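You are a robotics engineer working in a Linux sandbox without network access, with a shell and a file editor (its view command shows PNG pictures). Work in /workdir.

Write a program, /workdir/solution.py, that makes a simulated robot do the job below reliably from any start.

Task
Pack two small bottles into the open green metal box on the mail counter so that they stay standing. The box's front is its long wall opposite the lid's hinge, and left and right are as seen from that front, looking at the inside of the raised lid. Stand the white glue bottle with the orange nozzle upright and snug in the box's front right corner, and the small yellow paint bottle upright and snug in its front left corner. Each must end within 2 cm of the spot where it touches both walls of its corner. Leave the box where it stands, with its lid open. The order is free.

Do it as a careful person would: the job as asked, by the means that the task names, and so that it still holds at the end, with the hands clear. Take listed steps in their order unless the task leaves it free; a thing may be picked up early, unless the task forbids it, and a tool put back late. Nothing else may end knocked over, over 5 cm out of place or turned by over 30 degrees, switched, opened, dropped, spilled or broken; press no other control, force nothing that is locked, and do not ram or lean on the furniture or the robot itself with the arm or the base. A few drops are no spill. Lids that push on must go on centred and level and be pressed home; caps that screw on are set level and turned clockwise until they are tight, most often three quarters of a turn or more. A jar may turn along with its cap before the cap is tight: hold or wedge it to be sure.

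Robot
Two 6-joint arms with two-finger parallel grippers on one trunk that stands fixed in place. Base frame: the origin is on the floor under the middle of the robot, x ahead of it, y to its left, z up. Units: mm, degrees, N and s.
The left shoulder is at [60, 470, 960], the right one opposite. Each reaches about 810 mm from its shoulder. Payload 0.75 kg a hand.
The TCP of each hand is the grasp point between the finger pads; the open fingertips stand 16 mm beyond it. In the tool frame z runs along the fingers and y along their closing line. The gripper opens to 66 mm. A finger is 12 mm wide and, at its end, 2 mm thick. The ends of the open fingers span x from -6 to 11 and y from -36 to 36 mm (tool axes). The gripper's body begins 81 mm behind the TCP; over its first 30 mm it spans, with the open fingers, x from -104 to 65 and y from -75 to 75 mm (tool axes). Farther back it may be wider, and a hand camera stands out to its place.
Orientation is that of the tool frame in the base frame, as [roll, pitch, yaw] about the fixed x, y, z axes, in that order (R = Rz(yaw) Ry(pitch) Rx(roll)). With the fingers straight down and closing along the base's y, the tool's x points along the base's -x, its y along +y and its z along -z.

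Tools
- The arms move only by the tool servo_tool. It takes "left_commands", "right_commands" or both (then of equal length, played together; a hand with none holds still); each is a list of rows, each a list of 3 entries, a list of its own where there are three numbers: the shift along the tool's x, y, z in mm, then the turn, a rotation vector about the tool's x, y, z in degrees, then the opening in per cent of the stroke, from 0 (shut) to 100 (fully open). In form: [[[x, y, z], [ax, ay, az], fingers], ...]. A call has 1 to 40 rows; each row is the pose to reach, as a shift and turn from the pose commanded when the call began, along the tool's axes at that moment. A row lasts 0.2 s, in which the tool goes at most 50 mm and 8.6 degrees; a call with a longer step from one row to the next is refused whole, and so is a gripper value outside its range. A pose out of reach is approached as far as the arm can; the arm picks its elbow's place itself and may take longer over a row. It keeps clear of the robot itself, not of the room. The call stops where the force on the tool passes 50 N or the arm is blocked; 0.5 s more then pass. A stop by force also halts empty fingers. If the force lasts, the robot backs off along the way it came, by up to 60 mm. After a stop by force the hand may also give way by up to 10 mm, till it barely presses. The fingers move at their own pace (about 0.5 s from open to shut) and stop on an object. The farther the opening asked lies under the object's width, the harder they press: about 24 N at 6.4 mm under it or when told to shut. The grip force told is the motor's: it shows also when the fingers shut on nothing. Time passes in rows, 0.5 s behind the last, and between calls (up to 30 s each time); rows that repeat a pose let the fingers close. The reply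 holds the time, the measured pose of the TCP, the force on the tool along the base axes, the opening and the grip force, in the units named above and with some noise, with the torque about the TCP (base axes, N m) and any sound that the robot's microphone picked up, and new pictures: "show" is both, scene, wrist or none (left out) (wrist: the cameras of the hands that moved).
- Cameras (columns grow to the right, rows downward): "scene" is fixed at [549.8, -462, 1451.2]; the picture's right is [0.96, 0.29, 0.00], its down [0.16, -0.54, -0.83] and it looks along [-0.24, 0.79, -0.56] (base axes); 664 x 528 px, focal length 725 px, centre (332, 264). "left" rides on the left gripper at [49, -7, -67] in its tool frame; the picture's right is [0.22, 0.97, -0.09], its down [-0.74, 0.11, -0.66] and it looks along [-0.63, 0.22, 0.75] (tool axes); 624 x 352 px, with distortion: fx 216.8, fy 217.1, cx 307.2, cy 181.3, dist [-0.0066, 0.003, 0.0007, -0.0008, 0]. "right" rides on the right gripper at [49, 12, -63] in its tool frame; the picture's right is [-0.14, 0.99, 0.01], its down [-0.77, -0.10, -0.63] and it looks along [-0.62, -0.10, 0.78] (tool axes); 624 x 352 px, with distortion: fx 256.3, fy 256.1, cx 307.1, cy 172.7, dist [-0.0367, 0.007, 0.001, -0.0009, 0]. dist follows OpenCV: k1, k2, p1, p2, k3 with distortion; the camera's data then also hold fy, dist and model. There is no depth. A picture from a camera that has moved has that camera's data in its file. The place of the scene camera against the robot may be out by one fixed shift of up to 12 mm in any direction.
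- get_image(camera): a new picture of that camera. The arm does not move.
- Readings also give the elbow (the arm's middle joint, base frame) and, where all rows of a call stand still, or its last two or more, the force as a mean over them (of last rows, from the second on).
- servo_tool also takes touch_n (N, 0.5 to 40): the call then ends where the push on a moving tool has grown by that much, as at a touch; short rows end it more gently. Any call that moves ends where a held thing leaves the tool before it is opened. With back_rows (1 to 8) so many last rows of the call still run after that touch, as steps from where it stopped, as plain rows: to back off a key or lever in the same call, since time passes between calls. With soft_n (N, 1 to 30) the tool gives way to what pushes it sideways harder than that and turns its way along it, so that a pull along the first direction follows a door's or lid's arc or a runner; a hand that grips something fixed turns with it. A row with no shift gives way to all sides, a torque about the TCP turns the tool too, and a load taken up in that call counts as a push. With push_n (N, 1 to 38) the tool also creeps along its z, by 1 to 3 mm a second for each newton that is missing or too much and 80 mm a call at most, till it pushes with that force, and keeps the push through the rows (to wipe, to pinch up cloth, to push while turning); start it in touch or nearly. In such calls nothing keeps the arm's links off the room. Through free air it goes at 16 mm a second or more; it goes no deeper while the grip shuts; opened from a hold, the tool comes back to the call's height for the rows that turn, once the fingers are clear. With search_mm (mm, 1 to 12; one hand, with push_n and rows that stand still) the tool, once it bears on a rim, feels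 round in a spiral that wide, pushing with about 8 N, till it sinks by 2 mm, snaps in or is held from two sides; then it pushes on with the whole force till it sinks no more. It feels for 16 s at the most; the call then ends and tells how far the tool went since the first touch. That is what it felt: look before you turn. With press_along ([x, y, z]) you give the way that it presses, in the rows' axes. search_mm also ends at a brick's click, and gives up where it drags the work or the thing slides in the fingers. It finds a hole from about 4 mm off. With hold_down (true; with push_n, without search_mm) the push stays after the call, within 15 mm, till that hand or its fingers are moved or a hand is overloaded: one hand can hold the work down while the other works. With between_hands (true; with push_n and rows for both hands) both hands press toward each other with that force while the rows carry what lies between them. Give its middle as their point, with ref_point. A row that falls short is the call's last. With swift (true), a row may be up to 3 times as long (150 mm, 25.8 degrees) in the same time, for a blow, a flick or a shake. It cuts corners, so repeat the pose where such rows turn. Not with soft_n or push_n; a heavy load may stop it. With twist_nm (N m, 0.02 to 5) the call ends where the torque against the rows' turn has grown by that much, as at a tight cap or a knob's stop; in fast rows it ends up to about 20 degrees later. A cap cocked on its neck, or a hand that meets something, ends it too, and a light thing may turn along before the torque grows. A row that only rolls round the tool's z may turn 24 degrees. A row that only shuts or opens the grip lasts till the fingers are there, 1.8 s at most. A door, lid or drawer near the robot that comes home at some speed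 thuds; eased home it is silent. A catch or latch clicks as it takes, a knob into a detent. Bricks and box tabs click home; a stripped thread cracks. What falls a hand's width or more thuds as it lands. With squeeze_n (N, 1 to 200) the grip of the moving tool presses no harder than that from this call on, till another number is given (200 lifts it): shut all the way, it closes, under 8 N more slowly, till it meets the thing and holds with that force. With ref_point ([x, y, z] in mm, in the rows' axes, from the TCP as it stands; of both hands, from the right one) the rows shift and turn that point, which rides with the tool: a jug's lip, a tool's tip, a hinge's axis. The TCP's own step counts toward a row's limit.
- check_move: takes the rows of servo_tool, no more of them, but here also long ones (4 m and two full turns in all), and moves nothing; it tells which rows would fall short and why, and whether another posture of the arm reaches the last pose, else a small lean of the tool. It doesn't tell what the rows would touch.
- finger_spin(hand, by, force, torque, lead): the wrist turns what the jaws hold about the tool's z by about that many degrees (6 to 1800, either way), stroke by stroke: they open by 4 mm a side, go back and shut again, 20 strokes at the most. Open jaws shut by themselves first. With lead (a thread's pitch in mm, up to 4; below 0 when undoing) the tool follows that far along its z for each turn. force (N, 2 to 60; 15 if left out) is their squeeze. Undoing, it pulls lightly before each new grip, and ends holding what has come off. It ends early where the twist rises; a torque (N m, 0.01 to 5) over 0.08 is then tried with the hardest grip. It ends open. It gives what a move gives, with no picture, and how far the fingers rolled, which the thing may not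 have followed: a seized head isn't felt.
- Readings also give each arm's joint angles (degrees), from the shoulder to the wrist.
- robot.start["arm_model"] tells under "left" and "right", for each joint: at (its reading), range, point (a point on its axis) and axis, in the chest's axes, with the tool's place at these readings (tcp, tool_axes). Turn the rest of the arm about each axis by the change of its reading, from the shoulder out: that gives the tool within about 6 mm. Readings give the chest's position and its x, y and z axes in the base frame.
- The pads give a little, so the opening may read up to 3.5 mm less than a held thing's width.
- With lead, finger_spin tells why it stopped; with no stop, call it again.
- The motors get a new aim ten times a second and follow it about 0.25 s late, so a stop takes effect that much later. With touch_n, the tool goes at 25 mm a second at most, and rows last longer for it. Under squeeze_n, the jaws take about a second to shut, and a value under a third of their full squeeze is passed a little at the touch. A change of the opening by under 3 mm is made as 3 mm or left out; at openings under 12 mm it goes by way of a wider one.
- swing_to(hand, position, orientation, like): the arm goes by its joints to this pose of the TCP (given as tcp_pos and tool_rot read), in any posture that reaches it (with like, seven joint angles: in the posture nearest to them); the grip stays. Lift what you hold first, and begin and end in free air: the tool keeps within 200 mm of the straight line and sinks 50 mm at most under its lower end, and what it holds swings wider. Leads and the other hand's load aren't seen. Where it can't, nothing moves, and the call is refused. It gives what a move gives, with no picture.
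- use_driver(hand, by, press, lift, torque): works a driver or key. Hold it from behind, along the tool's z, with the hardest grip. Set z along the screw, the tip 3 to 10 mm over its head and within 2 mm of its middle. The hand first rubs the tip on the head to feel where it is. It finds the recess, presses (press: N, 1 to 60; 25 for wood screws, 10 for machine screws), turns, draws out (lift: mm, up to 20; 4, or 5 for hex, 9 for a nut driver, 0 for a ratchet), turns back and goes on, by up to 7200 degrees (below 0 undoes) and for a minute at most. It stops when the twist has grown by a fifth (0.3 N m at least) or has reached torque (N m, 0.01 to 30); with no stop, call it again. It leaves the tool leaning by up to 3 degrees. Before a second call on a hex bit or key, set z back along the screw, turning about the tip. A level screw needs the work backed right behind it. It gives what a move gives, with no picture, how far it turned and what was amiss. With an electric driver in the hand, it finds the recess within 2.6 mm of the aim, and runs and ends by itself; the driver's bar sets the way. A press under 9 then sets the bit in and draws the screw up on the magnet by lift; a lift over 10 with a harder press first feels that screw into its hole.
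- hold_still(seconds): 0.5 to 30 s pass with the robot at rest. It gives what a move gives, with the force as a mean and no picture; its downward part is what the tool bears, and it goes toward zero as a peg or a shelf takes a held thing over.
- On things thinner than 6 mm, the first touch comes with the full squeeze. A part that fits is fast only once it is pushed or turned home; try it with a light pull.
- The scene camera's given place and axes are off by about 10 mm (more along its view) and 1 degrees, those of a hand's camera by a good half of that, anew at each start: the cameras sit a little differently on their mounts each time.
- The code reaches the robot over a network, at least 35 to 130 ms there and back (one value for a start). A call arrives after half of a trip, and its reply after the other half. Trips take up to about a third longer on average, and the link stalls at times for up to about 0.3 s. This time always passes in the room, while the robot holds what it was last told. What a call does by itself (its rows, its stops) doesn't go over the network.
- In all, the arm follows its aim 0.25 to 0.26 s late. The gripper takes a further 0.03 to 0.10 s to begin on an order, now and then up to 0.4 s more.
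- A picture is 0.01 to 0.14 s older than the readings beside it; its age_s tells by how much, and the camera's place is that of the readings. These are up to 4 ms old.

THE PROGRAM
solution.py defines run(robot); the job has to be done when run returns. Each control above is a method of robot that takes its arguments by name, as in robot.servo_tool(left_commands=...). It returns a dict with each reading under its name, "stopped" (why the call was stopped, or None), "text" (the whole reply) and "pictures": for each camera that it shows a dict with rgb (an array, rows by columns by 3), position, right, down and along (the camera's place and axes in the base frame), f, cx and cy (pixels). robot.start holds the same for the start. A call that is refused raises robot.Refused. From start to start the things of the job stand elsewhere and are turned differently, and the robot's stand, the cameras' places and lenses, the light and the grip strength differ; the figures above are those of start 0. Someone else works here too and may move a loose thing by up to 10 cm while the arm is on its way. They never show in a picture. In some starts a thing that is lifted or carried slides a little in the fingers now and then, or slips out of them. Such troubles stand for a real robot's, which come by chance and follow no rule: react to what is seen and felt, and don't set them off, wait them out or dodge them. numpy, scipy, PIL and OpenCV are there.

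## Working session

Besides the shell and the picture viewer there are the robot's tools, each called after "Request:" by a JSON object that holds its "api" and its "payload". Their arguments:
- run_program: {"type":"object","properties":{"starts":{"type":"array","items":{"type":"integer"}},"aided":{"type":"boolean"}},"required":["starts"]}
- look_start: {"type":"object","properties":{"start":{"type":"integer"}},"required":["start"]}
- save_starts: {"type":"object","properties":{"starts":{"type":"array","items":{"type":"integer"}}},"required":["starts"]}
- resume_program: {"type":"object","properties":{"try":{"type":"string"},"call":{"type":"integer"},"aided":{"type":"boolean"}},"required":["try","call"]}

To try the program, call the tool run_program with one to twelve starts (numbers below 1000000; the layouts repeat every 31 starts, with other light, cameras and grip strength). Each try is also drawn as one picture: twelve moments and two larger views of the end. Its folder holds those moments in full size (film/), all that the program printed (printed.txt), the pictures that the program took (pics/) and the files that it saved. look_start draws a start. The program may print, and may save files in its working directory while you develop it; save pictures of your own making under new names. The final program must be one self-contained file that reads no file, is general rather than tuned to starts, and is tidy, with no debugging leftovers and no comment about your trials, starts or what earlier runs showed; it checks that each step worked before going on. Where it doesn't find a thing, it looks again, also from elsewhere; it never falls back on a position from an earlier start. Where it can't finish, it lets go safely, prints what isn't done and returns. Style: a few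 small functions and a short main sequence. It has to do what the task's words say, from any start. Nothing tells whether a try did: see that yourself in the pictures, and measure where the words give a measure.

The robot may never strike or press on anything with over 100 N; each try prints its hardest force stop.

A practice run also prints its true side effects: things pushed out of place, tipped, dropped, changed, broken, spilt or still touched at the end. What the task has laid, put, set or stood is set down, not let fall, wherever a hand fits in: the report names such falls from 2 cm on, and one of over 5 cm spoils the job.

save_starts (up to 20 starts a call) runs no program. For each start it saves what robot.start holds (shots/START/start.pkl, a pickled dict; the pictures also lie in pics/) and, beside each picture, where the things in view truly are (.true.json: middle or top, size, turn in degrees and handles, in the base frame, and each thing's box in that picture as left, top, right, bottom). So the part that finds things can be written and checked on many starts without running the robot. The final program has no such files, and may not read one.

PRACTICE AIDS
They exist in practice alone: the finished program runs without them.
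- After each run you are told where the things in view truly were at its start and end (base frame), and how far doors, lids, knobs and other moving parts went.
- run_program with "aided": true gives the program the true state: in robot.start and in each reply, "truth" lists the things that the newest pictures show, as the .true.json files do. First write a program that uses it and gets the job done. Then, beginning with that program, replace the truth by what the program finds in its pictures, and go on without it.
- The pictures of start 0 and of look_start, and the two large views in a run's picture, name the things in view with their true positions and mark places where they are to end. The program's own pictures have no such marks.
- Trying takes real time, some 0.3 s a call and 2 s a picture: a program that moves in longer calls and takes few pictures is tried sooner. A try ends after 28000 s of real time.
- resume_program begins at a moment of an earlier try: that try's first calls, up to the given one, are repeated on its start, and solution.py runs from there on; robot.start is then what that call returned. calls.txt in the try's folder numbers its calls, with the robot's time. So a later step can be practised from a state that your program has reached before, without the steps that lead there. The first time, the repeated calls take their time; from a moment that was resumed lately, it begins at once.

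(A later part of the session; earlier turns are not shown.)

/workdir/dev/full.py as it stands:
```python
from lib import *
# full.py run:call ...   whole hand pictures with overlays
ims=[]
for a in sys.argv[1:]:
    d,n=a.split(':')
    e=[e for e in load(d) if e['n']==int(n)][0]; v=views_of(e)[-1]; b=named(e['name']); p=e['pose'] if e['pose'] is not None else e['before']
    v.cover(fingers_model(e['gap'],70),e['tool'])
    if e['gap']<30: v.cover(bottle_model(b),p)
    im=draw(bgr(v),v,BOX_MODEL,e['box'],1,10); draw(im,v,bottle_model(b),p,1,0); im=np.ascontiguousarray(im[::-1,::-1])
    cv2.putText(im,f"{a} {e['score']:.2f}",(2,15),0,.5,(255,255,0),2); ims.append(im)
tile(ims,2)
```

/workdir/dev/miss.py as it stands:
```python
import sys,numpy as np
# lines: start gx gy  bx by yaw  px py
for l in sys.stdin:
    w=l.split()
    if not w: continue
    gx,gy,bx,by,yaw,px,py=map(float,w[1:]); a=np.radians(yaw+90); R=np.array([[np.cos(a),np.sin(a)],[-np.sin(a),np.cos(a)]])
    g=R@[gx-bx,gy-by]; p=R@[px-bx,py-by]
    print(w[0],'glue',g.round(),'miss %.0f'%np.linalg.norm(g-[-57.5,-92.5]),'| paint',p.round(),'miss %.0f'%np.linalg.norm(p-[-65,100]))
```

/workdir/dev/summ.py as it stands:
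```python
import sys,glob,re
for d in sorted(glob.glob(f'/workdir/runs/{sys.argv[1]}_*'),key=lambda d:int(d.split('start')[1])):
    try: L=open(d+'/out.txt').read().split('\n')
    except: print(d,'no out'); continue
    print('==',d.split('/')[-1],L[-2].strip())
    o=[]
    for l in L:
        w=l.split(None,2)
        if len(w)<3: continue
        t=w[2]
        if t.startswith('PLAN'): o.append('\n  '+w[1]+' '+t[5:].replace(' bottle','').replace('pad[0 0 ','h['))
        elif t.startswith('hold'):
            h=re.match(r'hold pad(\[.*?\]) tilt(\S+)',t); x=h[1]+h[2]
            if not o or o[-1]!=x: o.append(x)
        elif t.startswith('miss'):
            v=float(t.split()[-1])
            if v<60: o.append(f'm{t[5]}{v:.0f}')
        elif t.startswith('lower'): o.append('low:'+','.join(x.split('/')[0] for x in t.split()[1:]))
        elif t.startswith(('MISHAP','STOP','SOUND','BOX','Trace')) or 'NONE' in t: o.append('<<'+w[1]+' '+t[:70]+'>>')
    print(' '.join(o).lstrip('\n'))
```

Request:
{"api": "run_program", "payload": {"starts": [153,154,155,156,157,158,159,160,161,162,163,164]}}

```text
start 153: the program ran to its end; ended at 268 s after 187 calls; force stops 0; side effects: none; picture: runs/022_start153/film.png
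truly, at the start (base frame, mm): glue bottle middle [595.0, -41.0, 927.0], turned 74.0 degrees; cash box inside top [594.0, 189.0, 860.0], turned -93.0 degrees; acrylic paint bottle middle [569.0, -130.0, 906.0], turned -63.0 degrees; cash box middle [594.0, 189.0, 892.0], turned -93.0 degrees; label maker switch middle [548.0, -348.0, 889.0], slid to 0.0 (shut 0.0, open 16.0); cash box lid middle [707.0, 182.0, 1011.0], turned to 105.0 degrees (shut 0.0, open 105.0); label maker Z key middle [567.0, -347.0, 884.0], slid to -0.0 (shut 0.0, open 3.0); label maker A key middle [587.0, -344.0, 884.0], slid to -0.0 (shut 0.0, open 3.0); label maker S key middle [585.0, -361.0, 884.0], slid to -0.0 (shut 0.0, open 3.0)
truly, at the end (base frame, mm): glue bottle middle [543.0, 105.0, 930.0], turned 87.0 degrees; cash box inside top [594.0, 189.0, 860.0], turned -93.0 degrees; acrylic paint bottle middle [539.0, 288.0, 909.0], turned -29.0 degrees; label maker print key middle [543.0, -491.0, 884.0], slid to -0.0 (shut 0.0, open 3.0); label maker clear key middle [546.0, -472.0, 884.0], slid to -0.0 (shut 0.0, open 3.0); label maker M key middle [552.0, -451.0, 884.0], slid to -0.0 (shut 0.0, open 3.0); label maker L key middle [568.0, -482.0, 884.0], slid to -0.0 (shut 0.0, open 3.0); label maker N key middle [554.0, -433.0, 884.0], slid to -0.0 (shut 0.0, open 3.0); label maker K key middle [570.0, -465.0, 884.0], slid to -0.0 (shut 0.0, open 3.0); label maker B key middle [557.0, -416.0, 884.0], slid to -0.0 (shut 0.0, open 3.0); label maker J key middle [573.0, -448.0, 884.0], slid to -0.0 (shut 0.0, open 3.0); label maker P key middle [586.0, -496.0, 884.0], slid to -0.0 (shut 0.0, open 3.0); label maker V key middle [559.0, -399.0, 884.0], slid to -0.0 (shut 0.0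, open 3.0); label maker O key middle [588.0, -479.0, 884.0], slid to -0.0 (shut 0.0, open 3.0); label maker H key middle [575.0, -430.0, 884.0], slid to -0.0 (shut 0.0, open 3.0); label maker I key middle [591.0, -462.0, 884.0], slid to -0.0 (shut 0.0, open 3.0)
truly, parts that move: label maker switch slides from 0 (shut) to 16 (open) mm: 0 at the start, 0 to 0 on the way, 0 at the end; cash box lid turns from 0 (shut) to 105 (open) degrees: 105 at the start, 105 to 105 on the way, 105 at the end; label maker Z key slides from 0 (shut) to 3 (open) mm: -0 at the start, -0 to -0 on the way, -0 at the end; label maker A key slides from 0 (shut) to 3 (open) mm: -0 at the start, -0 to -0 on the way, -0 at the end; label maker S key slides from 0 (shut) to 3 (open) mm: -0 at the start, -0 to -0 on the way, -0 at the end; label maker print key slides from 0 (shut) to 3 (open) mm: -0 at the start, -0 to -0 on the way, -0 at the end; label maker clear key slides from 0 (shut) to 3 (open) mm: -0 at the start, -0 to -0 on the way, -0 at the end; label maker Q key slides from 0 (shut) to 3 (open) mm: -0 at the start, -0 to -0 on the way, -0 at the end

start 154: the program ran to its end; ended at 404 s after 266 calls; force stops 0; side effects: none; picture: runs/022_start154/film.png
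truly, at the start (base frame, mm): glue bottle middle [573.0, -89.0, 927.0], turned 132.0 degrees; cash box inside top [581.0, 137.0, 860.0], turned -96.0 degrees; acrylic paint bottle middle [537.0, -154.0, 906.0], turned -51.0 degrees; label maker switch middle [524.0, -393.0, 889.0], slid to 0.0 (shut 0.0, open 16.0); label maker Z key middle [543.0, -396.0, 884.0], slid to -0.0 (shut 0.0, open 3.0); cash box middle [581.0, 137.0, 892.0], turned -96.0 degrees; label maker X key middle [536.0, -412.0, 884.0], slid to -0.0 (shut 0.0, open 3.0); label maker A key middle [563.0, -398.0, 884.0], slid to -0.0 (shut 0.0, open 3.0); label maker C key middle [530.0, -428.0, 884.0], slid to -0.0 (shut 0.0, open 3.0); sticker pack middle [648.0, -220.0, 858.0], turned -115.0 degrees; label maker S key middle [557.0, -414.0, 884.0], slid to -0.0 (shut 0.0, open 3.0); label maker V key middle [523.0, -444.0, 884.0], slid to -0.0 (shut 0.0, open 3.0); label maker D key middle [550.0, -430.0, 884.0], slid to -0.0 (shut 0.0, open 3.0); label maker Q key middle [584.0, -399.0, 884.0], slid to -0.0 (shut 0.0, open 3.0); label maker B key middle [517.0, -461.0, 884.0], slid to -0.0 (shut 0.0, open 3.0); label maker W key middle [578.0, -416.0, 884.0], slid to -0.0 (shut 0.0, open 3.0)
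truly, at the end (base frame, mm): glue bottle middle [522.0, 57.0, 930.0], turned -141.0 degrees; cash box inside top [581.0, 137.0, 860.0], turned -96.0 degrees; acrylic paint bottle middle [534.0, 238.0, 909.0], turned -26.0 degrees; label maker print key middle [485.0, -530.0, 884.0], slid to -0.0 (shut 0.0, open 3.0); label maker clear key middle [493.0, -512.0, 884.0], slid to -0.0 (shut 0.0, open 3.0); label maker M key middle [504.0, -493.0, 884.0], slid to -0.0 (shut 0.0, open 3.0); label maker L key middle [511.0, -528.0, 884.0], slid to -0.0 (shut 0.0, open 3.0); label maker N key middle [510.0, -477.0, 884.0], slid to -0.0 (shut 0.0, open 3.0); label maker K key middle [518.0, -511.0, 884.0], slid to -0.0 (shut 0.0, open 3.0); label maker P key middle [526.0, -546.0, 884.0], slid to -0.0 (shut 0.0, open 3.0); label maker J key middle [524.0, -495.0, 884.0], slid to -0.0 (shut 0.0, open 3.0); label maker B key middle [517.0, -461.0, 884.0], slid to -0.0 (shut 0.0, open 3.0); label maker O key middle [532.0, -529.0, 884.0], slid to -0.0 (shut 0.0, open 3.0); label maker H key middle [531.0, -479.0, 884.0], slid to -0.0 (shut 0.0, open 3.0); label maker V key middle [523.0, -444.0, 884.0], slid to -0.0 (shut 0.0, open 3.0); label maker I key middle [539.0, -513.0, 884.0], slid to -0.0 (shut 0.0, open 3.0)
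truly, parts that move: label maker switch slides from 0 (shut) to 16 (open) mm: 0 at the start, 0 to 0 on the way, 0 at the end; label maker Z key slides from 0 (shut) to 3 (open) mm: -0 at the start, -0 to -0 on the way, -0 at the end; label maker X key slides from 0 (shut) to 3 (open) mm: -0 at the start, -0 to -0 on the way, -0 at the end; label maker A key slides from 0 (shut) to 3 (open) mm: -0 at the start, -0 to -0 on the way, -0 at the end; label maker C key slides from 0 (shut) to 3 (open) mm: -0 at the start, -0 to -0 on the way, -0 at the end; label maker S key slides from 0 (shut) to 3 (open) mm: -0 at the start, -0 to -0 on the way, -0 at the end; label maker V key slides from 0 (shut) to 3 (open) mm: -0 at the start, -0 to -0 on the way, -0 at the end; label maker D key slides from 0 (shut) to 3 (open) mm: -0 at the start, -0 to -0 on the way, -0 at the end
Setback with the glue bottle: the fingers do not sit well on the glue bottle
Setback with the glue bottle: the glue bottle has left the fingers

start 155: the program ran to its end; ended at 189 s after 133 calls; force stops 0; side effects: none; picture: runs/022_start155/film.png
truly, at the start (base frame, mm): glue bottle middle [570.0, 72.0, 926.0], turned 0.0 degrees; cash box inside top [516.0, 300.0, 859.0], turned -83.0 degrees; acrylic paint bottle middle [503.0, -16.0, 905.0], turned -46.0 degrees; cash box middle [516.0, 300.0, 891.0], turned -83.0 degrees; cash box lid middle [628.0, 313.0, 1009.0], turned to 105.0 degrees (shut 0.0, open 105.0); tape roll middle [534.0, 548.0, 868.0], turned -39.0 degrees; label maker switch middle [548.0, -258.0, 888.0], slid to 0.0 (shut 0.0, open 16.0); label maker Z key middle [565.0, -252.0, 883.0], slid to -0.0 (shut 0.0, open 3.0); label maker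 A key middle [584.0, -244.0, 883.0], slid to -0.0 (shut 0.0, open 3.0); label maker X key middle [567.0, -269.0, 883.0], slid to -0.0 (shut 0.0, open 3.0); sticker pack middle [656.0, -16.0, 857.0], turned -63.0 degrees; label maker Q key middle [603.0, -235.0, 883.0], slid to -0.0 (shut 0.0, open 3.0); label maker S key middle [586.0, -261.0, 883.0], slid to -0.0 (shut 0.0, open 3.0); label maker C key middle [569.0, -287.0, 883.0], slid to -0.0 (shut 0.0, open 3.0); label maker W key middle [606.0, -253.0, 883.0], slid to -0.0 (shut 0.0, open 3.0); label maker D key middle [589.0, -278.0, 883.0], slid to -0.0 (shut 0.0, open 3.0)
truly, at the end (base frame, mm): glue bottle middle [476.0, 205.0, 929.0], turned 8.0 degrees; cash box inside top [516.0, 300.0, 859.0], turned -83.0 degrees; acrylic paint bottle middle [441.0, 384.0, 908.0], turned -14.0 degrees; tape roll middle [534.0, 548.0, 868.0], turned -39.0 degrees; cash box middle [516.0, 300.0, 891.0], turned -83.0 degrees; label maker print key middle [580.0, -397.0, 883.0], slid to -0.0 (shut 0.0, open 3.0); label maker clear key middle [578.0, -378.0, 883.0], slid to -0.0 (shut 0.0, open 3.0); cash box lid middle [628.0, 313.0, 1009.0], turned to 105.0 degrees (shut 0.0, open 105.0); label maker M key middle [578.0, -356.0, 883.0], slid to -0.0 (shut 0.0, open 3.0)
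truly, parts that move: cash box lid turns from 0 (shut) to 105 (open) degrees: 105 at the start, 105 to 105 on the way, 105 at the end; label maker switch slides from 0 (shut) to 16 (open) mm: 0 at the start, 0 to 0 on the way, 0 at the end; label maker Z key slides from 0 (shut) to 3 (open) mm: -0 at the start, -0 to -0 on the way, -0 at the end; label maker A key slides from 0 (shut) to 3 (open) mm: -0 at the start, -0 to -0 on the way, -0 at the end; label maker X key slides from 0 (shut) to 3 (open) mm: -0 at the start, -0 to -0 on the way, -0 at the end; label maker Q key slides from 0 (shut) to 3 (open) mm: -0 at the start, -0 to -0 on the way, -0 at the end; label maker S key slides from 0 (shut) to 3 (open) mm: -0 at the start, -0 to -0 on the way, -0 at the end; label maker C key slides from 0 (shut) to 3 (open) mm: -0 at the start, -0 to -0 on the way, -0 at the end
Setback with the paint bottle: the fingers do not sit well on the paint bottle

start 156: the program ran to its end; ended at 193 s after 139 calls; force stops 0; side effects: none; picture: runs/022_start156/film.png
truly, at the start (base frame, mm): glue bottle middle [573.0, 30.0, 935.0], turned 18.0 degrees; cash box inside top [547.0, 221.0, 867.0], turned -91.0 degrees; acrylic paint bottle middle [528.0, -107.0, 914.0], turned 20.0 degrees; cash box middle [547.0, 221.0, 900.0], turned -91.0 degrees; cash box lid middle [661.0, 219.0, 1018.0], turned to 105.0 degrees (shut 0.0, open 105.0); tape roll middle [553.0, 432.0, 877.0], turned -108.0 degrees; sticker pack middle [646.0, -115.0, 866.0], turned -97.0 degrees; note card pack middle [643.0, -234.0, 866.0], turned -96.0 degrees
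truly, at the end (base frame, mm): glue bottle middle [501.0, 133.0, 938.0], turned 13.0 degrees; cash box inside top [547.0, 221.0, 867.0], turned -91.0 degrees; acrylic paint bottle middle [492.0, 315.0, 917.0], turned 64.0 degrees; label maker M key middle [541.0, -447.0, 892.0], slid to -0.0 (shut 0.0, open 3.0); label maker N key middle [541.0, -430.0, 892.0], slid to -0.0 (shut 0.0, open 3.0); label maker B key middle [541.0, -412.0, 892.0], slid to -0.0 (shut 0.0, open 3.0); outgoing parcel middle [564.0, 670.0, 910.0], turned -87.0 degrees; label maker V key middle [542.0, -395.0, 892.0], slid to -0.0 (shut 0.0, open 3.0); tape roll middle [553.0, 432.0, 877.0], turned -108.0 degrees; label maker H key middle [561.0, -424.0, 892.0], slid to -0.0 (shut 0.0, open 3.0); label maker switch middle [524.0, -346.0, 897.0], slid to 0.0 (shut 0.0, open 16.0); label maker C key middle [542.0, -377.0, 892.0], slid to -0.0 (shut 0.0, open 3.0); label maker G key middle [561.0, -407.0, 892.0], slid to -0.0 (shut 0.0, open 3.0); label maker X key middle [542.0, -360.0, 892.0], slid to -0.0 (shut 0.0, open 3.0); label maker F key middle [562.0, -389.0, 892.0], slid to -0.0 (shut 0.0, open 3.0); label maker Y key middle [581.0, -419.0, 892.0], slid to -0.0 (shut 0.0, open 3.0)
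truly, parts that move: cash box lid turns from 0 (shut) to 105 (open) degrees: 105 at the start, 105 to 105 on the way, 105 at the end; label maker N key slides from 0 (shut) to 3 (open) mm: -0 at the start, -0 to -0 on the way, -0 at the end; label maker B key slides from 0 (shut) to 3 (open) mm: -0 at the start, -0 to -0 on the way, -0 at the end; label maker K key slides from 0 (shut) to 3 (open) mm: -0 at the start, -0 to -0 on the way, -0 at the end; label maker J key slides from 0 (shut) to 3 (open) mm: -0 at the start, -0 to -0 on the way, -0 at the end; label maker P key slides from 0 (shut) to 3 (open) mm: -0 at the start, -0 to -0 on the way, -0 at the end; label maker O key slides from 0 (shut) to 3 (open) mm: -0 at the start, -0 to -0 on the way, -0 at the end; label maker I key slides from 0 (shut) to 3 (open) mm: -0 at the start, -0 to -0 on the way, -0 at the end

start 157: the program ran to its end; ended at 212 s after 148 calls; force stops 0; side effects: none; picture: runs/022_start157/film.png
truly, at the start (base frame, mm): glue bottle middle [575.0, -7.0, 920.0], turned -14.0 degrees; cash box inside top [540.0, 233.0, 853.0], turned -90.0 degrees; acrylic paint bottle middle [541.0, -87.0, 899.0], turned -126.0 degrees; cash box middle [540.0, 233.0, 885.0], turned -90.0 degrees; cash box lid middle [654.0, 234.0, 1004.0], turned to 105.0 degrees (shut 0.0, open 105.0); tape roll middle [560.0, 468.0, 862.0], turned -127.0 degrees; sticker pack middle [653.0, -117.0, 852.0], turned -90.0 degrees
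truly, at the end (base frame, mm): glue bottle middle [489.0, 142.0, 923.0], turned -5.0 degrees; cash box inside top [540.0, 233.0, 853.0], turned -90.0 degrees; acrylic paint bottle middle [485.0, 327.0, 902.0], turned -84.0 degrees; label maker print key middle [545.0, -472.0, 878.0], slid to -0.0 (shut 0.0, open 3.0); label maker clear key middle [543.0, -453.0, 878.0], slid to -0.0 (shut 0.0, open 3.0); label maker M key middle [543.0, -431.0, 878.0], slid to -0.0 (shut 0.0, open 3.0); outgoing parcel middle [546.0, 683.0, 895.0], turned -86.0 degrees; label maker N key middle [541.0, -414.0, 878.0], slid to -0.0 (shut 0.0, open 3.0); label maker B key middle [539.0, -396.0, 878.0], slid to -0.0 (shut 0.0, open 3.0); label maker L key middle [567.0, -457.0, 878.0], slid to -0.0 (shut 0.0, open 3.0); label maker K key middle [565.0, -440.0, 878.0], slid to -0.0 (shut 0.0, open 3.0); label maker V key middle [537.0, -379.0, 878.0], slid to -0.0 (shut 0.0, open 3.0); tape roll middle [560.0, 468.0, 862.0], turned -127.0 degrees; label maker J key middle [562.0, -423.0, 878.0], slid to -0.0 (shut 0.0, open 3.0); label maker switch middle [513.0, -333.0, 882.0], slid to 0.0 (shut 0.0, open 16.0); label maker C key middle [535.0, -362.0, 878.0], slid to -0.0 (shut 0.0, open 3.0)
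truly, parts that move: cash box lid turns from 0 (shut) to 105 (open) degrees: 105 at the start, 105 to 105 on the way, 105 at the end; label maker N key slides from 0 (shut) to 3 (open) mm: -0 at the start, -0 to -0 on the way, -0 at the end; label maker K key slides from 0 (shut) to 3 (open) mm: -0 at the start, -0 to -0 on the way, -0 at the end; label maker J key slides from 0 (shut) to 3 (open) mm: -0 at the start, -0 to -0 on the way, -0 at the end; label maker P key slides from 0 (shut) to 3 (open) mm: -0 at the start, -0 to -0 on the way, -0 at the end; label maker O key slides from 0 (shut) to 3 (open) mm: -0 at the start, -0 to -0 on the way, -0 at the end; sealer arm turns from 0 (shut) to 16 (open) degrees: -0 at the start, -0 to -0 on the way, -0 at the end; laminator switch slides from 0 (shut) to 16 (open) mm: 0 at the start, 0 to 0 on the way, 0 at the end

start 158: the program ran to its end; ended at 207 s after 142 calls; force stops 0; side effects: none; picture: runs/022_start158/film.png
truly, at the start (base frame, mm): glue bottle middle [579.0, -96.0, 931.0], turned -90.0 degrees; cash box inside top [602.0, 134.0, 864.0], turned -97.0 degrees; acrylic paint bottle middle [533.0, -177.0, 910.0], turned 171.0 degrees; invoice middle [557.0, -737.0, 861.0], its own corners [[433.0, -862.0, 862.0], [648.0, -888.0, 861.0], [681.0, -611.0, 861.0], [466.0, -585.0, 861.0]], 100% lying open; cash box middle [602.0, 134.0, 896.0], turned -97.0 degrees; label maker middle [570.0, -481.0, 883.0], turned -108.0 degrees; label maker switch middle [532.0, -402.0, 893.0], slid to 0.0 (shut 0.0, open 16.0)
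truly, at the end (base frame, mm): glue bottle middle [540.0, 51.0, 934.0], turned -86.0 degrees; cash box inside top [602.0, 134.0, 864.0], turned -97.0 degrees; acrylic paint bottle middle [558.0, 234.0, 913.0], turned -152.0 degrees; label maker print key middle [502.0, -542.0, 888.0], slid to -0.0 (shut 0.0, open 3.0); label maker L key middle [528.0, -538.0, 888.0], slid to -0.0 (shut 0.0, open 3.0); label maker P key middle [543.0, -555.0, 888.0], slid to -0.0 (shut 0.0, open 3.0); label maker O key middle [549.0, -538.0, 888.0], slid to -0.0 (shut 0.0, open 3.0); label maker switch middle [532.0, -402.0, 893.0], slid to 0.0 (shut 0.0, open 16.0); label maker middle [570.0, -481.0, 883.0], turned -108.0 degrees; label maker Q key middle [592.0, -405.0, 888.0], slid to -0.0 (shut 0.0, open 3.0); invoice middle [557.0, -737.0, 861.0], its own corners [[433.0, -862.0, 862.0], [648.0, -888.0, 861.0], [681.0, -611.0, 861.0], [466.0, -585.0, 861.0]], 100% lying open
truly, parts that move: label maker switch slides from 0 (shut) to 16 (open) mm: 0 at the start, 0 to 0 on the way, 0 at the end; label maker Q key slides from 0 (shut) to 3 (open) mm: -0 at the start, -0 to -0 on the way, -0 at the end; cash box lid turns from 0 (shut) to 105 (open) degrees: 105 at the start, 105 to 105 on the way, 105 at the end; label maker M key slides from 0 (shut) to 3 (open) mm: -0 at the start, -0 to -0 on the way, -0 at the end; label maker L key slides from 0 (shut) to 3 (open) mm: -0 at the start, -0 to -0 on the way, -0 at the end; label maker N key slides from 0 (shut) to 3 (open) mm: -0 at the start, -0 to -0 on the way, -0 at the end; label maker K key slides from 0 (shut) to 3 (open) mm: -0 at the start, -0 to -0 on the way, -0 at the end; label maker B key slides from 0 (shut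) to 3 (open) mm: -0 at the start, -0 to -0 on the way, -0 at the end

start 159: the program ran to its end; ended at 204 s after 145 calls; force stops 0; side effects: none; picture: runs/022_start159/film.png
truly, at the start (base frame, mm): glue bottle middle [611.0, -147.0, 937.0], turned -46.0 degrees; cash box inside top [586.0, 86.0, 869.0], turned -90.0 degrees; acrylic paint bottle middle [586.0, -249.0, 916.0], turned -164.0 degrees; cash box middle [586.0, 86.0, 902.0], turned -90.0 degrees; label maker switch middle [578.0, -483.0, 899.0], slid to 0.0 (shut 0.0, open 16.0); sticker pack middle [693.0, -254.0, 868.0], turned -87.0 degrees; label maker X key middle [598.0, -493.0, 894.0], slid to -0.0 (shut 0.0, open 3.0); note card pack middle [679.0, -375.0, 868.0], turned -86.0 degrees; cash box lid middle [699.0, 86.0, 1020.0], turned to 105.0 degrees (shut 0.0, open 105.0); label maker F key middle [624.0, -517.0, 894.0], slid to -0.0 (shut 0.0, open 3.0); label maker G key middle [627.0, -534.0, 894.0], slid to -0.0 (shut 0.0, open 3.0)
truly, at the end (base frame, mm): 
truly, parts that move: label maker switch slides from 0 (shut) to 16 (open) mm: 0 at the start, 0 to 0 on the way, 0 at the end; label maker X key slides from 0 (shut) to 3 (open) mm: -0 at the start, -0 to -0 on the way, -0 at the end; cash box lid turns from 0 (shut) to 105 (open) degrees: 105 at the start, 105 to 105 on the way, 105 at the end; label maker F key slides from 0 (shut) to 3 (open) mm: -0 at the start, -0 to -0 on the way, -0 at the end; label maker G key slides from 0 (shut) to 3 (open) mm: -0 at the start, -0 to -0 on the way, -0 at the end; laminator switch slides from 0 (shut) to 16 (open) mm: 0 at the start, 0 to 0 on the way, 0 at the end; label maker Z key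 slides from 0 (shut) to 3 (open) mm: -0 at the start, -0 to -0 on the way, -0 at the end; label maker A key slides from 0 (shut) to 3 (open) mm: -0 at the start, -0 to -0 on the way, -0 at the end

start 160: the program ran to its end; ended at 203 s after 146 calls; force stops 0; side effects: none; picture: runs/022_start160/film.png
truly, at the start (base frame, mm): glue bottle middle [590.0, 24.0, 921.0], turned -97.0 degrees; cash box inside top [539.0, 235.0, 854.0], turned -87.0 degrees; acrylic paint bottle middle [549.0, -88.0, 900.0], turned 134.0 degrees; cash box middle [539.0, 235.0, 886.0], turned -87.0 degrees; cash box lid middle [653.0, 240.0, 1005.0], turned to 105.0 degrees (shut 0.0, open 105.0); tape roll middle [523.0, 447.0, 863.0], turned -82.0 degrees; label maker switch middle [569.0, -322.0, 884.0], slid to 0.0 (shut 0.0, open 16.0); sticker pack middle [665.0, -95.0, 853.0], turned -78.0 degrees; label maker Z key middle [587.0, -319.0, 879.0], slid to -0.0 (shut 0.0, open 3.0); label maker A key middle [607.0, -314.0, 879.0], slid to -0.0 (shut 0.0, open 3.0); note card pack middle [650.0, -217.0, 853.0], turned -84.0 degrees
truly, at the end (base frame, mm): glue bottle middle [498.0, 141.0, 924.0], turned -95.0 degrees; cash box inside top [539.0, 235.0, 854.0], turned -87.0 degrees; acrylic paint bottle middle [476.0, 329.0, 903.0], turned 166.0 degrees; outgoing parcel middle [527.0, 685.0, 896.0], turned -83.0 degrees; tape roll middle [523.0, 447.0, 863.0], turned -82.0 degrees; label maker print key middle [579.0, -465.0, 879.0], slid to -0.0 (shut 0.0, open 3.0); label maker clear key middle [580.0, -446.0, 879.0], slid to -0.0 (shut 0.0, open 3.0); label maker M key middle [583.0, -424.0, 879.0], slid to -0.0 (shut 0.0, open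 3.0); label maker N key middle [584.0, -406.0, 879.0], slid to -0.0 (shut 0.0, open 3.0); label maker L key middle [602.0, -454.0, 879.0], slid to -0.0 (shut 0.0, open 3.0); label maker B key middle [584.0, -389.0, 879.0], slid to -0.0 (shut 0.0, open 3.0); label maker K key middle [603.0, -436.0, 879.0], slid to -0.0 (shut 0.0, open 3.0); label maker J key middle [603.0, -419.0, 879.0], slid to -0.0 (shut 0.0, open 3.0)
truly, parts that move: cash box lid turns from 0 (shut) to 105 (open) degrees: 105 at the start, 105 to 105 on the way, 105 at the end; label maker switch slides from 0 (shut) to 16 (open) mm: 0 at the start, 0 to 0 on the way, 0 at the end; label maker Z key slides from 0 (shut) to 3 (open) mm: -0 at the start, -0 to -0 on the way, -0 at the end; label maker A key slides from 0 (shut) to 3 (open) mm: -0 at the start, -0 to -0 on the way, -0 at the end; label maker M key slides from 0 (shut) to 3 (open) mm: -0 at the start, -0 to -0 on the way, -0 at the end; label maker N key slides from 0 (shut) to 3 (open) mm: -0 at the start, -0 to -0 on the way, -0 at the end; label maker K key slides from 0 (shut) to 3 (open) mm: -0 at the start, -0 to -0 on the way, -0 at the end; label maker B key slides from 0 (shut) to 3 (open) mm: -0 at the start, -0 to -0 on the way, -0 at the end

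start 161: the program ran to its end; ended at 148 s after 98 calls; force stops 0; side effects: none; picture: runs/022_start161/film.png
truly, at the start (base frame, mm): glue bottle middle [582.0, 50.0, 937.0], turned -82.0 degrees; cash box inside top [565.0, 244.0, 870.0], turned -86.0 degrees; acrylic paint bottle middle [542.0, -64.0, 916.0], turned 35.0 degrees; cash box middle [565.0, 244.0, 902.0], turned -86.0 degrees; cash box lid middle [679.0, 251.0, 1021.0], turned to 105.0 degrees (shut 0.0, open 105.0); label maker Z key middle [579.0, -300.0, 895.0], slid to -0.0 (shut 0.0, open 3.0); label maker A key middle [598.0, -293.0, 895.0], slid to -0.0 (shut 0.0, open 3.0); tape roll middle [551.0, 466.0, 879.0], turned 115.0 degrees; label maker S key middle [599.0, -311.0, 895.0], slid to -0.0 (shut 0.0, open 3.0); label maker Q key middle [618.0, -287.0, 895.0], slid to -0.0 (shut 0.0, open 3.0); label maker W key middle [619.0, -304.0, 895.0], slid to -0.0 (shut 0.0, open 3.0); sticker pack middle [689.0, -97.0, 869.0], turned -85.0 degrees
truly, at the end (base frame, mm): glue bottle middle [525.0, 149.0, 940.0], turned -79.0 degrees; acrylic paint bottle middle [502.0, 339.0, 920.0], turned -37.0 degrees; outgoing parcel middle [542.0, 693.0, 912.0], turned -82.0 degrees; tape roll middle [551.0, 466.0, 879.0], turned 115.0 degrees; label maker switch middle [561.0, -305.0, 900.0], slid to 0.0 (shut 0.0, open 16.0); label maker C key middle [580.0, -335.0, 895.0], slid to -0.0 (shut 0.0, open 3.0)
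truly, parts that move: cash box lid turns from 0 (shut) to 105 (open) degrees: 105 at the start, 105 to 105 on the way, 105 at the end; label maker Z key slides from 0 (shut) to 3 (open) mm: -0 at the start, -0 to -0 on the way, -0 at the end; label maker A key slides from 0 (shut) to 3 (open) mm: -0 at the start, -0 to -0 on the way, -0 at the end; label maker S key slides from 0 (shut) to 3 (open) mm: -0 at the start, -0 to -0 on the way, -0 at the end; label maker Q key slides from 0 (shut) to 3 (open) mm: -0 at the start, -0 to -0 on the way, -0 at the end; label maker W key slides from 0 (shut) to 3 (open) mm: -0 at the start, -0 to -0 on the way, -0 at the end; label maker print key slides from 0 (shut) to 3 (open) mm: -0 at the start, -0 to -0 on the way, -0 at the end; label maker clear key slides from 0 (shut) to 3 (open) mm: -0 at the start, -0 to -0 on the way, -0 at the end

start 162: the program ran to its end; ended at 281 s after 185 calls; force stops 0; side effects: none; picture: runs/022_start162/film.png
truly, at the start (base frame, mm): glue bottle middle [641.0, -72.0, 933.0], turned -84.0 degrees; cash box inside top [608.0, 151.0, 866.0], turned -91.0 degrees; acrylic paint bottle middle [600.0, -152.0, 912.0], turned -109.0 degrees; cash box middle [608.0, 151.0, 898.0], turned -91.0 degrees; label maker switch middle [594.0, -392.0, 895.0], slid to 0.0 (shut 0.0, open 16.0); cash box lid middle [721.0, 148.0, 1017.0], turned to 105.0 degrees (shut 0.0, open 105.0); label maker Z key middle [613.0, -389.0, 890.0], slid to -0.0 (shut 0.0, open 3.0); label maker X key middle [611.0, -407.0, 890.0], slid to -0.0 (shut 0.0, open 3.0); tape roll middle [594.0, 429.0, 875.0], turned -88.0 degrees; label maker A key middle [633.0, -385.0, 890.0],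 slid to -0.0 (shut 0.0, open 3.0); label maker C key middle [609.0, -424.0, 890.0], slid to -0.0 (shut 0.0, open 3.0); sticker pack middle [702.0, -195.0, 865.0], turned -96.0 degrees; label maker S key middle [631.0, -403.0, 890.0], slid to -0.0 (shut 0.0, open 3.0); label maker Q key middle [654.0, -381.0, 890.0], slid to -0.0 (shut 0.0, open 3.0); label maker D key middle [630.0, -420.0, 890.0], slid to -0.0 (shut 0.0, open 3.0); note card pack middle [690.0, -306.0, 865.0], turned -95.0 degrees
truly, at the end (base frame, mm): glue bottle middle [557.0, 60.0, 936.0], turned 36.0 degrees; cash box inside top [608.0, 151.0, 866.0], turned -91.0 degrees; acrylic paint bottle middle [551.0, 249.0, 915.0], turned -73.0 degrees; label maker print key middle [595.0, -534.0, 890.0], slid to -0.0 (shut 0.0, open 3.0); label maker clear key middle [597.0, -515.0, 890.0], slid to -0.0 (shut 0.0, open 3.0); label maker M key middle [602.0, -494.0, 890.0], slid to -0.0 (shut 0.0, open 3.0); label maker N key middle [604.0, -476.0, 890.0], slid to -0.0 (shut 0.0, open 3.0); label maker B key middle [606.0, -459.0, 890.0], slid to -0.0 (shut 0.0, open 3.0); label maker V key middle [607.0, -442.0, 890.0], slid to -0.0 (shut 0.0, open 3.0); label maker switch middle [594.0, -392.0, 895.0], slid to 0.0 (shut 0.0, open 16.0); label maker C key middle [609.0, -424.0, 890.0], slid to -0.0 (shut 0.0, open 3.0); label maker H key middle [624.0, -472.0, 890.0], slid to -0.0 (shut 0.0, open 3.0)
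truly, parts that move: label maker switch slides from 0 (shut) to 16 (open) mm: 0 at the start, 0 to 0 on the way, 0 at the end; cash box lid turns from 0 (shut) to 105 (open) degrees: 105 at the start, 105 to 105 on the way, 105 at the end; label maker Z key slides from 0 (shut) to 3 (open) mm: -0 at the start, -0 to -0 on the way, -0 at the end; label maker X key slides from 0 (shut) to 3 (open) mm: -0 at the start, -0 to -0 on the way, -0 at the end; label maker A key slides from 0 (shut) to 3 (open) mm: -0 at the start, -0 to -0 on the way, -0 at the end; label maker C key slides from 0 (shut) to 3 (open) mm: -0 at the start, -0 to -0 on the way, -0 at the end; label maker S key slides from 0 (shut) to 3 (open) mm: -0 at the start, -0 to -0 on the way, -0 at the end; label maker Q key slides from 0 (shut) to 3 (open) mm: -0 at the start, -0 to -0 on the way, -0 at the end
Setback with the glue bottle: the glue bottle has left the fingers

start 163: the program ran to its end; ended at 202 s after 148 calls; force stops 0; side effects: none; picture: runs/022_start163/film.png
truly, at the start (base frame, mm): glue bottle middle [600.0, 37.0, 929.0], turned -167.0 degrees; cash box inside top [552.0, 235.0, 862.0], turned -83.0 degrees; acrylic paint bottle middle [570.0, -59.0, 908.0], turned 91.0 degrees; cash box middle [552.0, 235.0, 894.0], turned -83.0 degrees; cash box lid middle [665.0, 249.0, 1013.0], turned to 105.0 degrees (shut 0.0, open 105.0); label maker switch middle [627.0, -294.0, 891.0], slid to 0.0 (shut 0.0, open 16.0)
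truly, at the end (base frame, mm): glue bottle middle [514.0, 138.0, 932.0], turned -167.0 degrees; cash box inside top [552.0, 235.0, 862.0], turned -83.0 degrees; acrylic paint bottle middle [487.0, 320.0, 911.0], turned 127.0 degrees; outgoing parcel middle [506.0, 683.0, 904.0], turned -79.0 degrees; tape roll middle [531.0, 498.0, 871.0], turned -96.0 degrees; label maker print key middle [618.0, -436.0, 886.0], slid to -0.0 (shut 0.0, open 3.0)
truly, parts that move: cash box lid turns from 0 (shut) to 105 (open) degrees: 105 at the start, 105 to 105 on the way, 105 at the end; label maker switch slides from 0 (shut) to 16 (open) mm: 0 at the start, 0 to 0 on the way, 0 at the end; laminator switch slides from 0 (shut) to 16 (open) mm: 0 at the start, 0 to 0 on the way, 0 at the end; sealer arm turns from 0 (shut) to 16 (open) degrees: -0 at the start, -0 to -0 on the way, -0 at the end; label maker print key slides from 0 (shut) to 3 (open) mm: -0 at the start, -0 to -0 on the way, -0 at the end; label maker Z key slides from 0 (shut) to 3 (open) mm: -0 at the start, -0 to -0 on the way, -0 at the end; label maker S key slides from 0 (shut) to 3 (open) mm: -0 at the start, -0 to -0 on the way, -0 at the end; label maker D key slides from 0 (shut) to 3 (open) mm: -0 at the start, -0 to -0 on the way, -0 at the end

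start 164: the program ran to its end; ended at 250 s after 171 calls; force stops 0; side effects: none; picture: runs/022_start164/film.png
truly, at the start (base frame, mm): glue bottle middle [636.0, -148.0, 920.0], turned 165.0 degrees; cash box inside top [573.0, 47.0, 853.0], turned -85.0 degrees; acrylic paint bottle middle [595.0, -248.0, 899.0], turned -134.0 degrees; cash box middle [573.0, 47.0, 885.0], turned -85.0 degrees; tape roll middle [594.0, 264.0, 862.0], turned -33.0 degrees; cash box lid middle [686.0, 57.0, 1004.0], turned to 105.0 degrees (shut 0.0, open 105.0); outgoing parcel middle [539.0, 496.0, 940.0], turned -166.0 degrees
truly, at the end (base frame, mm): glue bottle middle [531.0, -43.0, 923.0], turned 177.0 degrees; cash box inside top [573.0, 47.0, 853.0], turned -85.0 degrees; acrylic paint bottle middle [507.0, 141.0, 902.0], turned -139.0 degrees; outgoing parcel middle [539.0, 496.0, 940.0], turned -166.0 degrees; label maker switch middle [613.0, -519.0, 882.0], slid to 0.0 (shut 0.0, open 16.0); label maker Z key middle [631.0, -513.0, 877.0], slid to -0.0 (shut 0.0, open 3.0); label maker X key middle [633.0, -531.0, 877.0], slid to -0.0 (shut 0.0, open 3.0); label maker C key middle [634.0, -548.0, 877.0], slid to -0.0 (shut 0.0, open 3.0); label maker V key middle [636.0, -566.0, 877.0], slid to -0.0 (shut 0.0, open 3.0)
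truly, parts that move: cash box lid turns from 0 (shut) to 105 (open) degrees: 105 at the start, 105 to 105 on the way, 105 at the end; label maker switch slides from 0 (shut) to 16 (open) mm: 0 at the start, 0 to 0 on the way, 0 at the end; label maker Z key slides from 0 (shut) to 3 (open) mm: -0 at the start, -0 to -0 on the way, -0 at the end; label maker A key slides from 0 (shut) to 3 (open) mm: -0 at the start, -0 to -0 on the way, -0 at the end; label maker Q key slides from 0 (shut) to 3 (open) mm: -0 at the start, -0 to -0 on the way, -0 at the end; label maker S key slides from 0 (shut) to 3 (open) mm: -0 at the start, -0 to -0 on the way, -0 at the end; label maker X key slides from 0 (shut) to 3 (open) mm: -0 at the start, -0 to -0 on the way, -0 at the end; label maker W key slides from 0 (shut) to 3 (open) mm: -0 at the start, -0 to -0 on the way, -0 at the end
Setback with the paint bottle: the paint bottle has left the fingers
```

```bash
cd /workdir; python3 dev/miss.py <<'EOF'
153 543 105 594 189 -93 539 288
154 522 57 581 137 -96 534 238
155 476 205 516 300 -83 441 384
156 501 133 547 221 -91 492 315
157 489 142 540 233 -90 485 327
158 540 51 602 134 -97 558 234
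160 498 141 539 235 -87 476 329
161 525 149 565 244 -86 502 339
162 557 60 608 151 -91 551 249
163 514 138 552 235 -83 487 320
164 531 -43 573 47 -85 507 141
EOF
python3 dev/summ.py 022 | grep -A7 -E "start(154|155|159|162|164)" | cut -c1-330; awk '{n=substr($2,2)+0} n>=10 && n<=50' runs/022_start155/out.txt | grep -v glue| cut -c1-160
```

```text
153 glue [-47. -87.] miss 12 | paint [-60.  96.] miss 6
154 glue [-50. -86.] miss 10 | paint [-57.  96.] miss 9
155 glue [-51. -89.] miss 7 | paint [-64.  93.] miss 8
156 glue [-44. -89.] miss 14 | paint [-57.  93.] miss 11
157 glue [-51. -91.] miss 7 | paint [-55.  94.] miss 12
158 glue [-51. -90.] miss 7 | paint [-56.  94.] miss 11
160 glue [-46. -92.] miss 12 | paint [-58.  97.] miss 8
161 glue [-47. -92.] miss 11 | paint [-56.  99.] miss 9
162 glue [-49. -92.] miss 8 | paint [-59.  97.] miss 7
163 glue [-50. -92.] miss 8 | paint [-54.  92.] miss 13
164 glue [-50. -86.] miss 10 | paint [-58.  99.] miss 7
== 022_start154 404.0 c266 end cpu 87
<<c10 see paint NONE 0.64 2>> 
  c19 paint right h[90] tilt35 to [-51 -175 0] [1 0 90]35 [1 0 91]35 [1 0 90]35 low:,3.7,0.1 
  c57 paint left h[90] tilt40 to [-61 96 2] [0 -0 89]39 [1 -1 89]40 [0 -1 89]40 low:,4.8,1.8 mp10 mp10 
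  c103 glue right h[108] tilt50 to [-52 -88 2] [2 1 128]50 <<c126 MISHAP in pick_up the fingers do not sit well on the glue bottle>> low:,0.3,-0.0,0.1 
  c138 glue right h[108] tilt50 to [-52 -88 2] [-0 -0 108]51 <<c159 STOP stopped in row 16 (right hand): the held thing left the tool; the>> <<c159 MISHAP in carry stopped in row 16 (right hand): the held thing left th>> <<c159 MISHAP in check_hold the glue bottle has left the fingers>> 
  c170 glue left h[108] tilt95 to [29 -156 26] [0 -0 108]96 [-0 -0 109]87 [0 -0 109]86 [0 -0 109]85 low:,6.6,0.1 
  c213 glue right h[108] tilt50 to [-52 -88 2] [-0 0 109]50 [-0 0 110]45 [-0 0 110]46 [-0 0 110]45 low:,0.5,-0.1,0.3 mg8 mg8 mp9 mp9 mg8 mg8
== 022_start155 189.4 c133 end cpu 41
  c10 paint left h[90] tilt40 to [-61 96 2] <<c18 see paint NONE 0.11 1>> <<c21 see paint NONE 0.18 1>> <<c25 see paint NONE 0.10 1>> <<c30 MISHAP in pick_up the fingers do not sit well on the paint bottle>> <<c35 see paint NONE 0.32 2>> 
  c44 paint left h[90] tilt40 to [-61 96 2] <<c54 see paint NONE 0.09 1>> <<c57 see paint NONE 0.23 1>> [0 -1 97]39 [0 -1 97]38 [0 -1 97]37 low:,6.4,1.3 mp9 mp9 
  c88 glue left h[108] tilt40 to [-52 -88 2] [2 -1 111]41 low:,3.6,0.0 mg4 mg4 mp9 mp9 mg4 mg4
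== 022_start156 192.9 c139 end cpu 52
  c10 paint right h[90] tilt40 to [-51 -205 0] [-2 -1 89]39 [-2 -1 89]40 low:,0.5,-0.0,0.2 
  c52 paint left h[90] tilt35 to [-61 96 2] [1 -0 89]35 low:,3.6,0.2 mp10 mp10 
  c93 glue left h[108] tilt45 to [-52 -88 2] <<c98 see paint NONE 0.41 2>> [-1 1 109]44 [-1 1 111]44 [-1 1 111]45 low:,3.7,2.3,-0.1 mg14 mg14 mg11 mp10 mp10 mg11 mg11
--
== 022_start159 203.6 c145 end cpu 46
  c10 paint right h[90] tilt45 to [-51 -86 2] [1 0 88]38 [-0 -0 89]42 [-0 -0 89]43 [-0 -0 89]42 low:,3.0,-0.1 
  c55 paint left h[90] tilt45 to [-61 96 2] [0 -0 92]45 [-0 0 92]45 [-0 0 92]44 low:,3.7,3.4,0.2 mp8 mp8 
  c100 glue right h[108] tilt45 to [-52 -88 2] [1 1 108]45 [1 1 109]46 [1 1 109]45 low:,4.2,0.5 mg10 mg10 mp8 mp8 mg10 mg10
== 022_start160 203.3 c146 end cpu 47
  c10 paint right h[90] tilt40 to [-51 -235 0] [-1 -1 90]39 [-1 -1 89]39 [-1 -1 90]39 [-2 -1 90]40 low:,4.0,1.7 
  c56 paint left h[90] tilt40 to [-61 96 2] [-0 -0 90]40 [1 -1 89]39 low:,6.1,0.1 mp8 mp8 
  c101 glue left h[108] tilt45 to [-52 -88 2] <<c106 see paint NONE 0.63 2>> [0 -0 108]45 low:,-0.1,0.3,-0.3 mg11 mg11 mp8 mp8 mg10 mg10
--
== 022_start162 280.9 c185 end cpu 58
  c10 paint right h[90] tilt40 to [-51 -205 0] [1 0 89]40 [1 -0 89]40 low:,5.3,0.1 
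  c57 paint left h[90] tilt45 to [-61 96 2] [1 -1 93]43 [1 -1 92]43 [1 -1 93]46 [1 -1 93]45 low:,3.0,3.5,0.1 mp5 mp5 
  c106 glue right h[108] tilt60 to [-52 -88 2] [-0 -0 107]61 <<c130 STOP stopped in row 8 (right hand): the held thing left the tool; the >> <<c130 MISHAP in carry stopped in row 8 (right hand): the held thing left the>> <<c130 MISHAP in check_hold the glue bottle has left the fingers>> 
  c139 glue left h[108] tilt50 to [-52 -88 2] [-1 -0 107]49 [-1 -0 107]51 low:,3.1,0.2 mg9 mg9 mp5 mp5 mg9 mg9
== 022_start163 202.1 c148 end cpu 48
  c10 paint right h[90] tilt45 to [-51 -205 0] [0 -0 90]45 [-0 -0 91]44 [0 -0 90]45 low:,5.3,0.8 
  c55 paint left h[90] tilt35 to [-61 96 2] [1 -0 92]34 [1 -1 91]34 [1 -1 91]35 low:,4.3,0.2 mp14 mp14 mp14 
--
== 022_start164 249.8 c171 end cpu 62
  c10 paint right h[90] tilt45 to [-51 -23 2] [-0 -0 91]44 <<c32 STOP stopped in row 8 (right hand): the held thing left the tool; the >> <<c32 MISHAP in carry stopped in row 8 (right hand): the held thing left the>> <<c32 MISHAP in check_hold the paint bottle has left the fingers>> 
  c41 paint right h[90] tilt120 to [-20 -336 17] <<c52 see paint NONE 0.28 1>> <<c54 see paint NONE 0.23 1>> <<c58 see paint NONE 0.16 1>> [1 0 91]121 [-1 -0 89]118 low:,2.9,0.8 
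  c84 paint right h[90] tilt60 to [-61 96 2] [0 0 90]61 [0 0 90]59 [1 0 90]58 [1 -0 90]58 low:,5.4,0.3 mp8 mp8 
  c123 glue right h[108] tilt40 to [-52 -88 2] [-0 0 108]41 [-0 -0 108]41 [-0 0 108]41 low:,6.1,-0.3 mg9 mg9 mp9 mp9 mg9 mg9
   9.8 c10    see paint [-52 -315 1] L1 1.22 2 
   9.8 c10 miss paint bottle 414.6
   9.8 c10 miss paint bottle 414.6
   9.8 c10 miss paint bottle 414.6
   9.8 c10 PLAN paint bottle left pad[0 0 90] tilt40 to [-61 96 2]
  21.8 c12     step 30 [2 -2 -10] F [-5 7 3]
  22.8 c13     step 30 [1 -3 -10] F [10 -12 1]
  24.8 c17    see paint [-52 -315 1] L0 1.22 2 
  24.8 c18    see paint NONE 0.11 1
  30.8 c21    see paint NONE 0.18 1
  33.0 c22     step 12.0 [2 -4 16] F [-14 16 4]
  34.4 c23     step 12.0 [1 -4 15] F [-11 11 10]
  35.8 c24     step 12.0 [1 -4 15] F [11 -13 24]
  35.8 c25    see paint NONE 0.10 1
  37.7 c26     step 12.0 [1 -2 14] F [4 -6 28]
  38.9 c27     step 12.0 [2 -1 14] F [0 -1 29]
  40.1 c28     step 12.0 [1 -1 13] F [-3 4 34]
  42.7 c30   fingers 0 gap 0.0 at [-57 -320 107] q [-47 -42 50 0 40 -5]
  42.7 c30 MISHAP in pick_up the fingers do not sit well on the paint bottle
  45.1 c32   fingers 44 gap 43.7 at [-57 -318 106] q [-47 -42 49 0 41 -3]
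  47.7 c33     step 14 [-1 2 -67] F [0 -0 -8]
  47.7 c35    see paint NONE 0.32 2
  57.4 c40 align right [2.0 -1.1 2.4 -4.6 -3.2 -3.8] box [515 299 853] [7.3] n247 fingers74
  61.1 c44    see paint [-50 -314 1] L0 2.54 2 
  61.1 c44 miss paint bottle 413.9
  61.1 c44 PLAN paint bottle left pad[0 0 90] tilt40 to [-61 96 2]
  76.4 c48     step 30 [2 1 -13] F [-12 12 -1]
  77.6 c49     step 30 [1 -1 -13] F [11 -11 -1]
```

View /workdir/runs/022_start159/film.png

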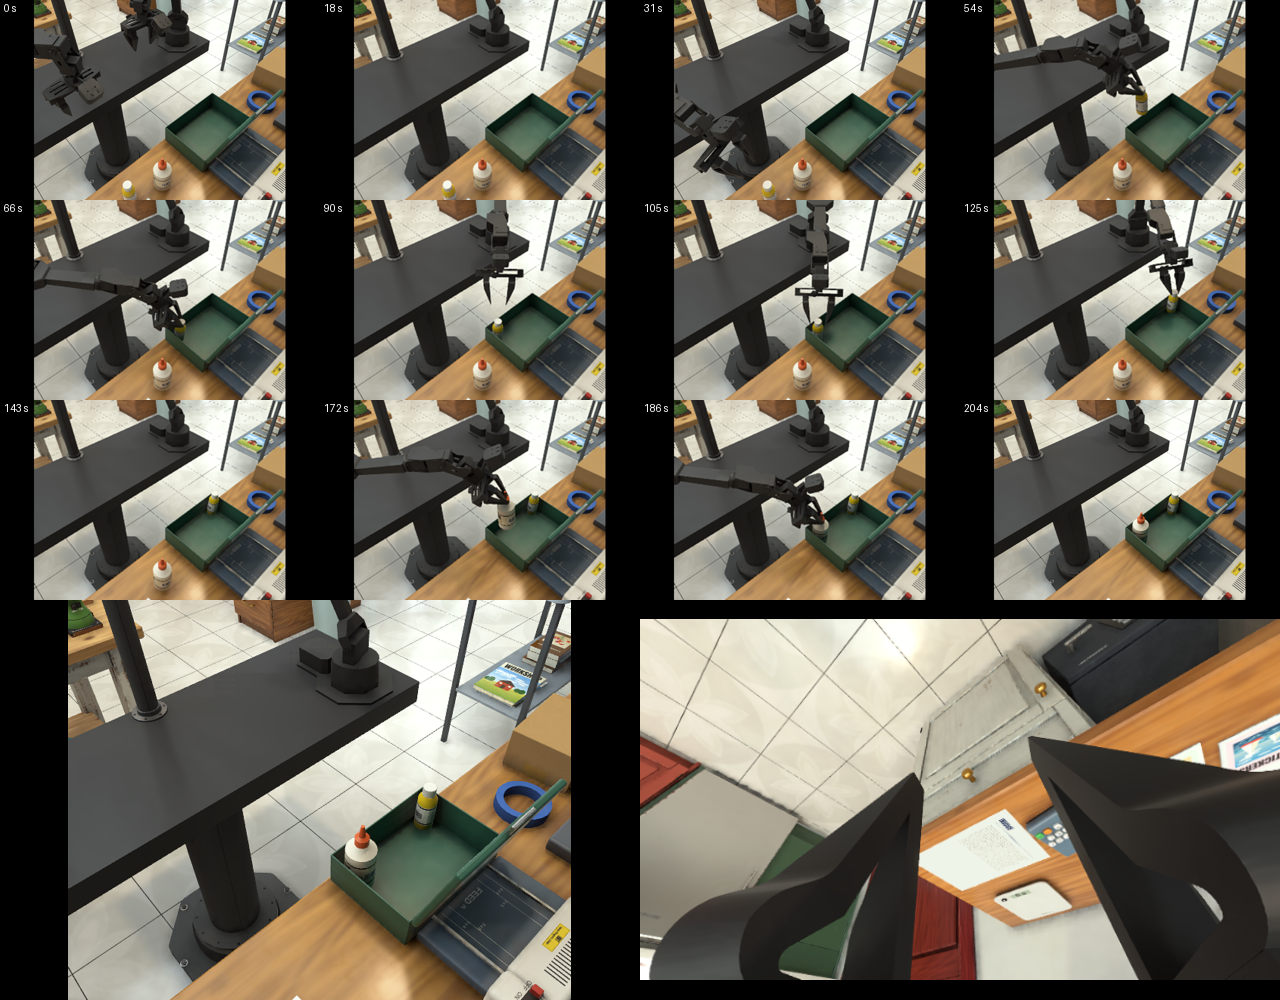

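```bash
cd /workdir/dev && python3 full.py 022_start155:18 022_start155:21 022_start155:25 022_start155:54; awk '{n=substr($2,2)+0} n>=50 && n<=70' ../runs/022_start155/out.txt | grep -v glue| cut -c1-160; head -5 ../runs/022_start155/out.txt
```

```text
  79.6 c53    see paint [-51 -314 1] L0 1.24 2 
  79.6 c54    see paint NONE 0.09 1
  85.5 c57    see paint NONE 0.23 1
  88.7 c60    see paint [-66 -318 2] L2 0.45 1 
  94.8 c65   fingers 0 gap 21.4 at [-63 -317 97] q [-48 -43 53 1 38 -7]
  96.2 c67    see paint [-60 -320 21] L2 0.49 1 
  96.2 c67   hold pad[0 -1 97] tilt39 gap 21.4 off [-2.2 0.9 -1.1 3.6 1.5 -0.1]
   9.8 c8 align left [-2.1 1.0 -1.0 3.6 1.5 -0.1] box [515 299 853] [7.3] n243 fingers77
   9.8 c8    see paint [-52 -315 1] L1 1.22 1 
   9.8 c8    see glue  [25 -235 1] L0 1.50 1 
   9.8 c10    see paint [-52 -315 1] L1 1.22 2 
   9.8 c10    see glue  [25 -235 1] L0 1.49 2 
```

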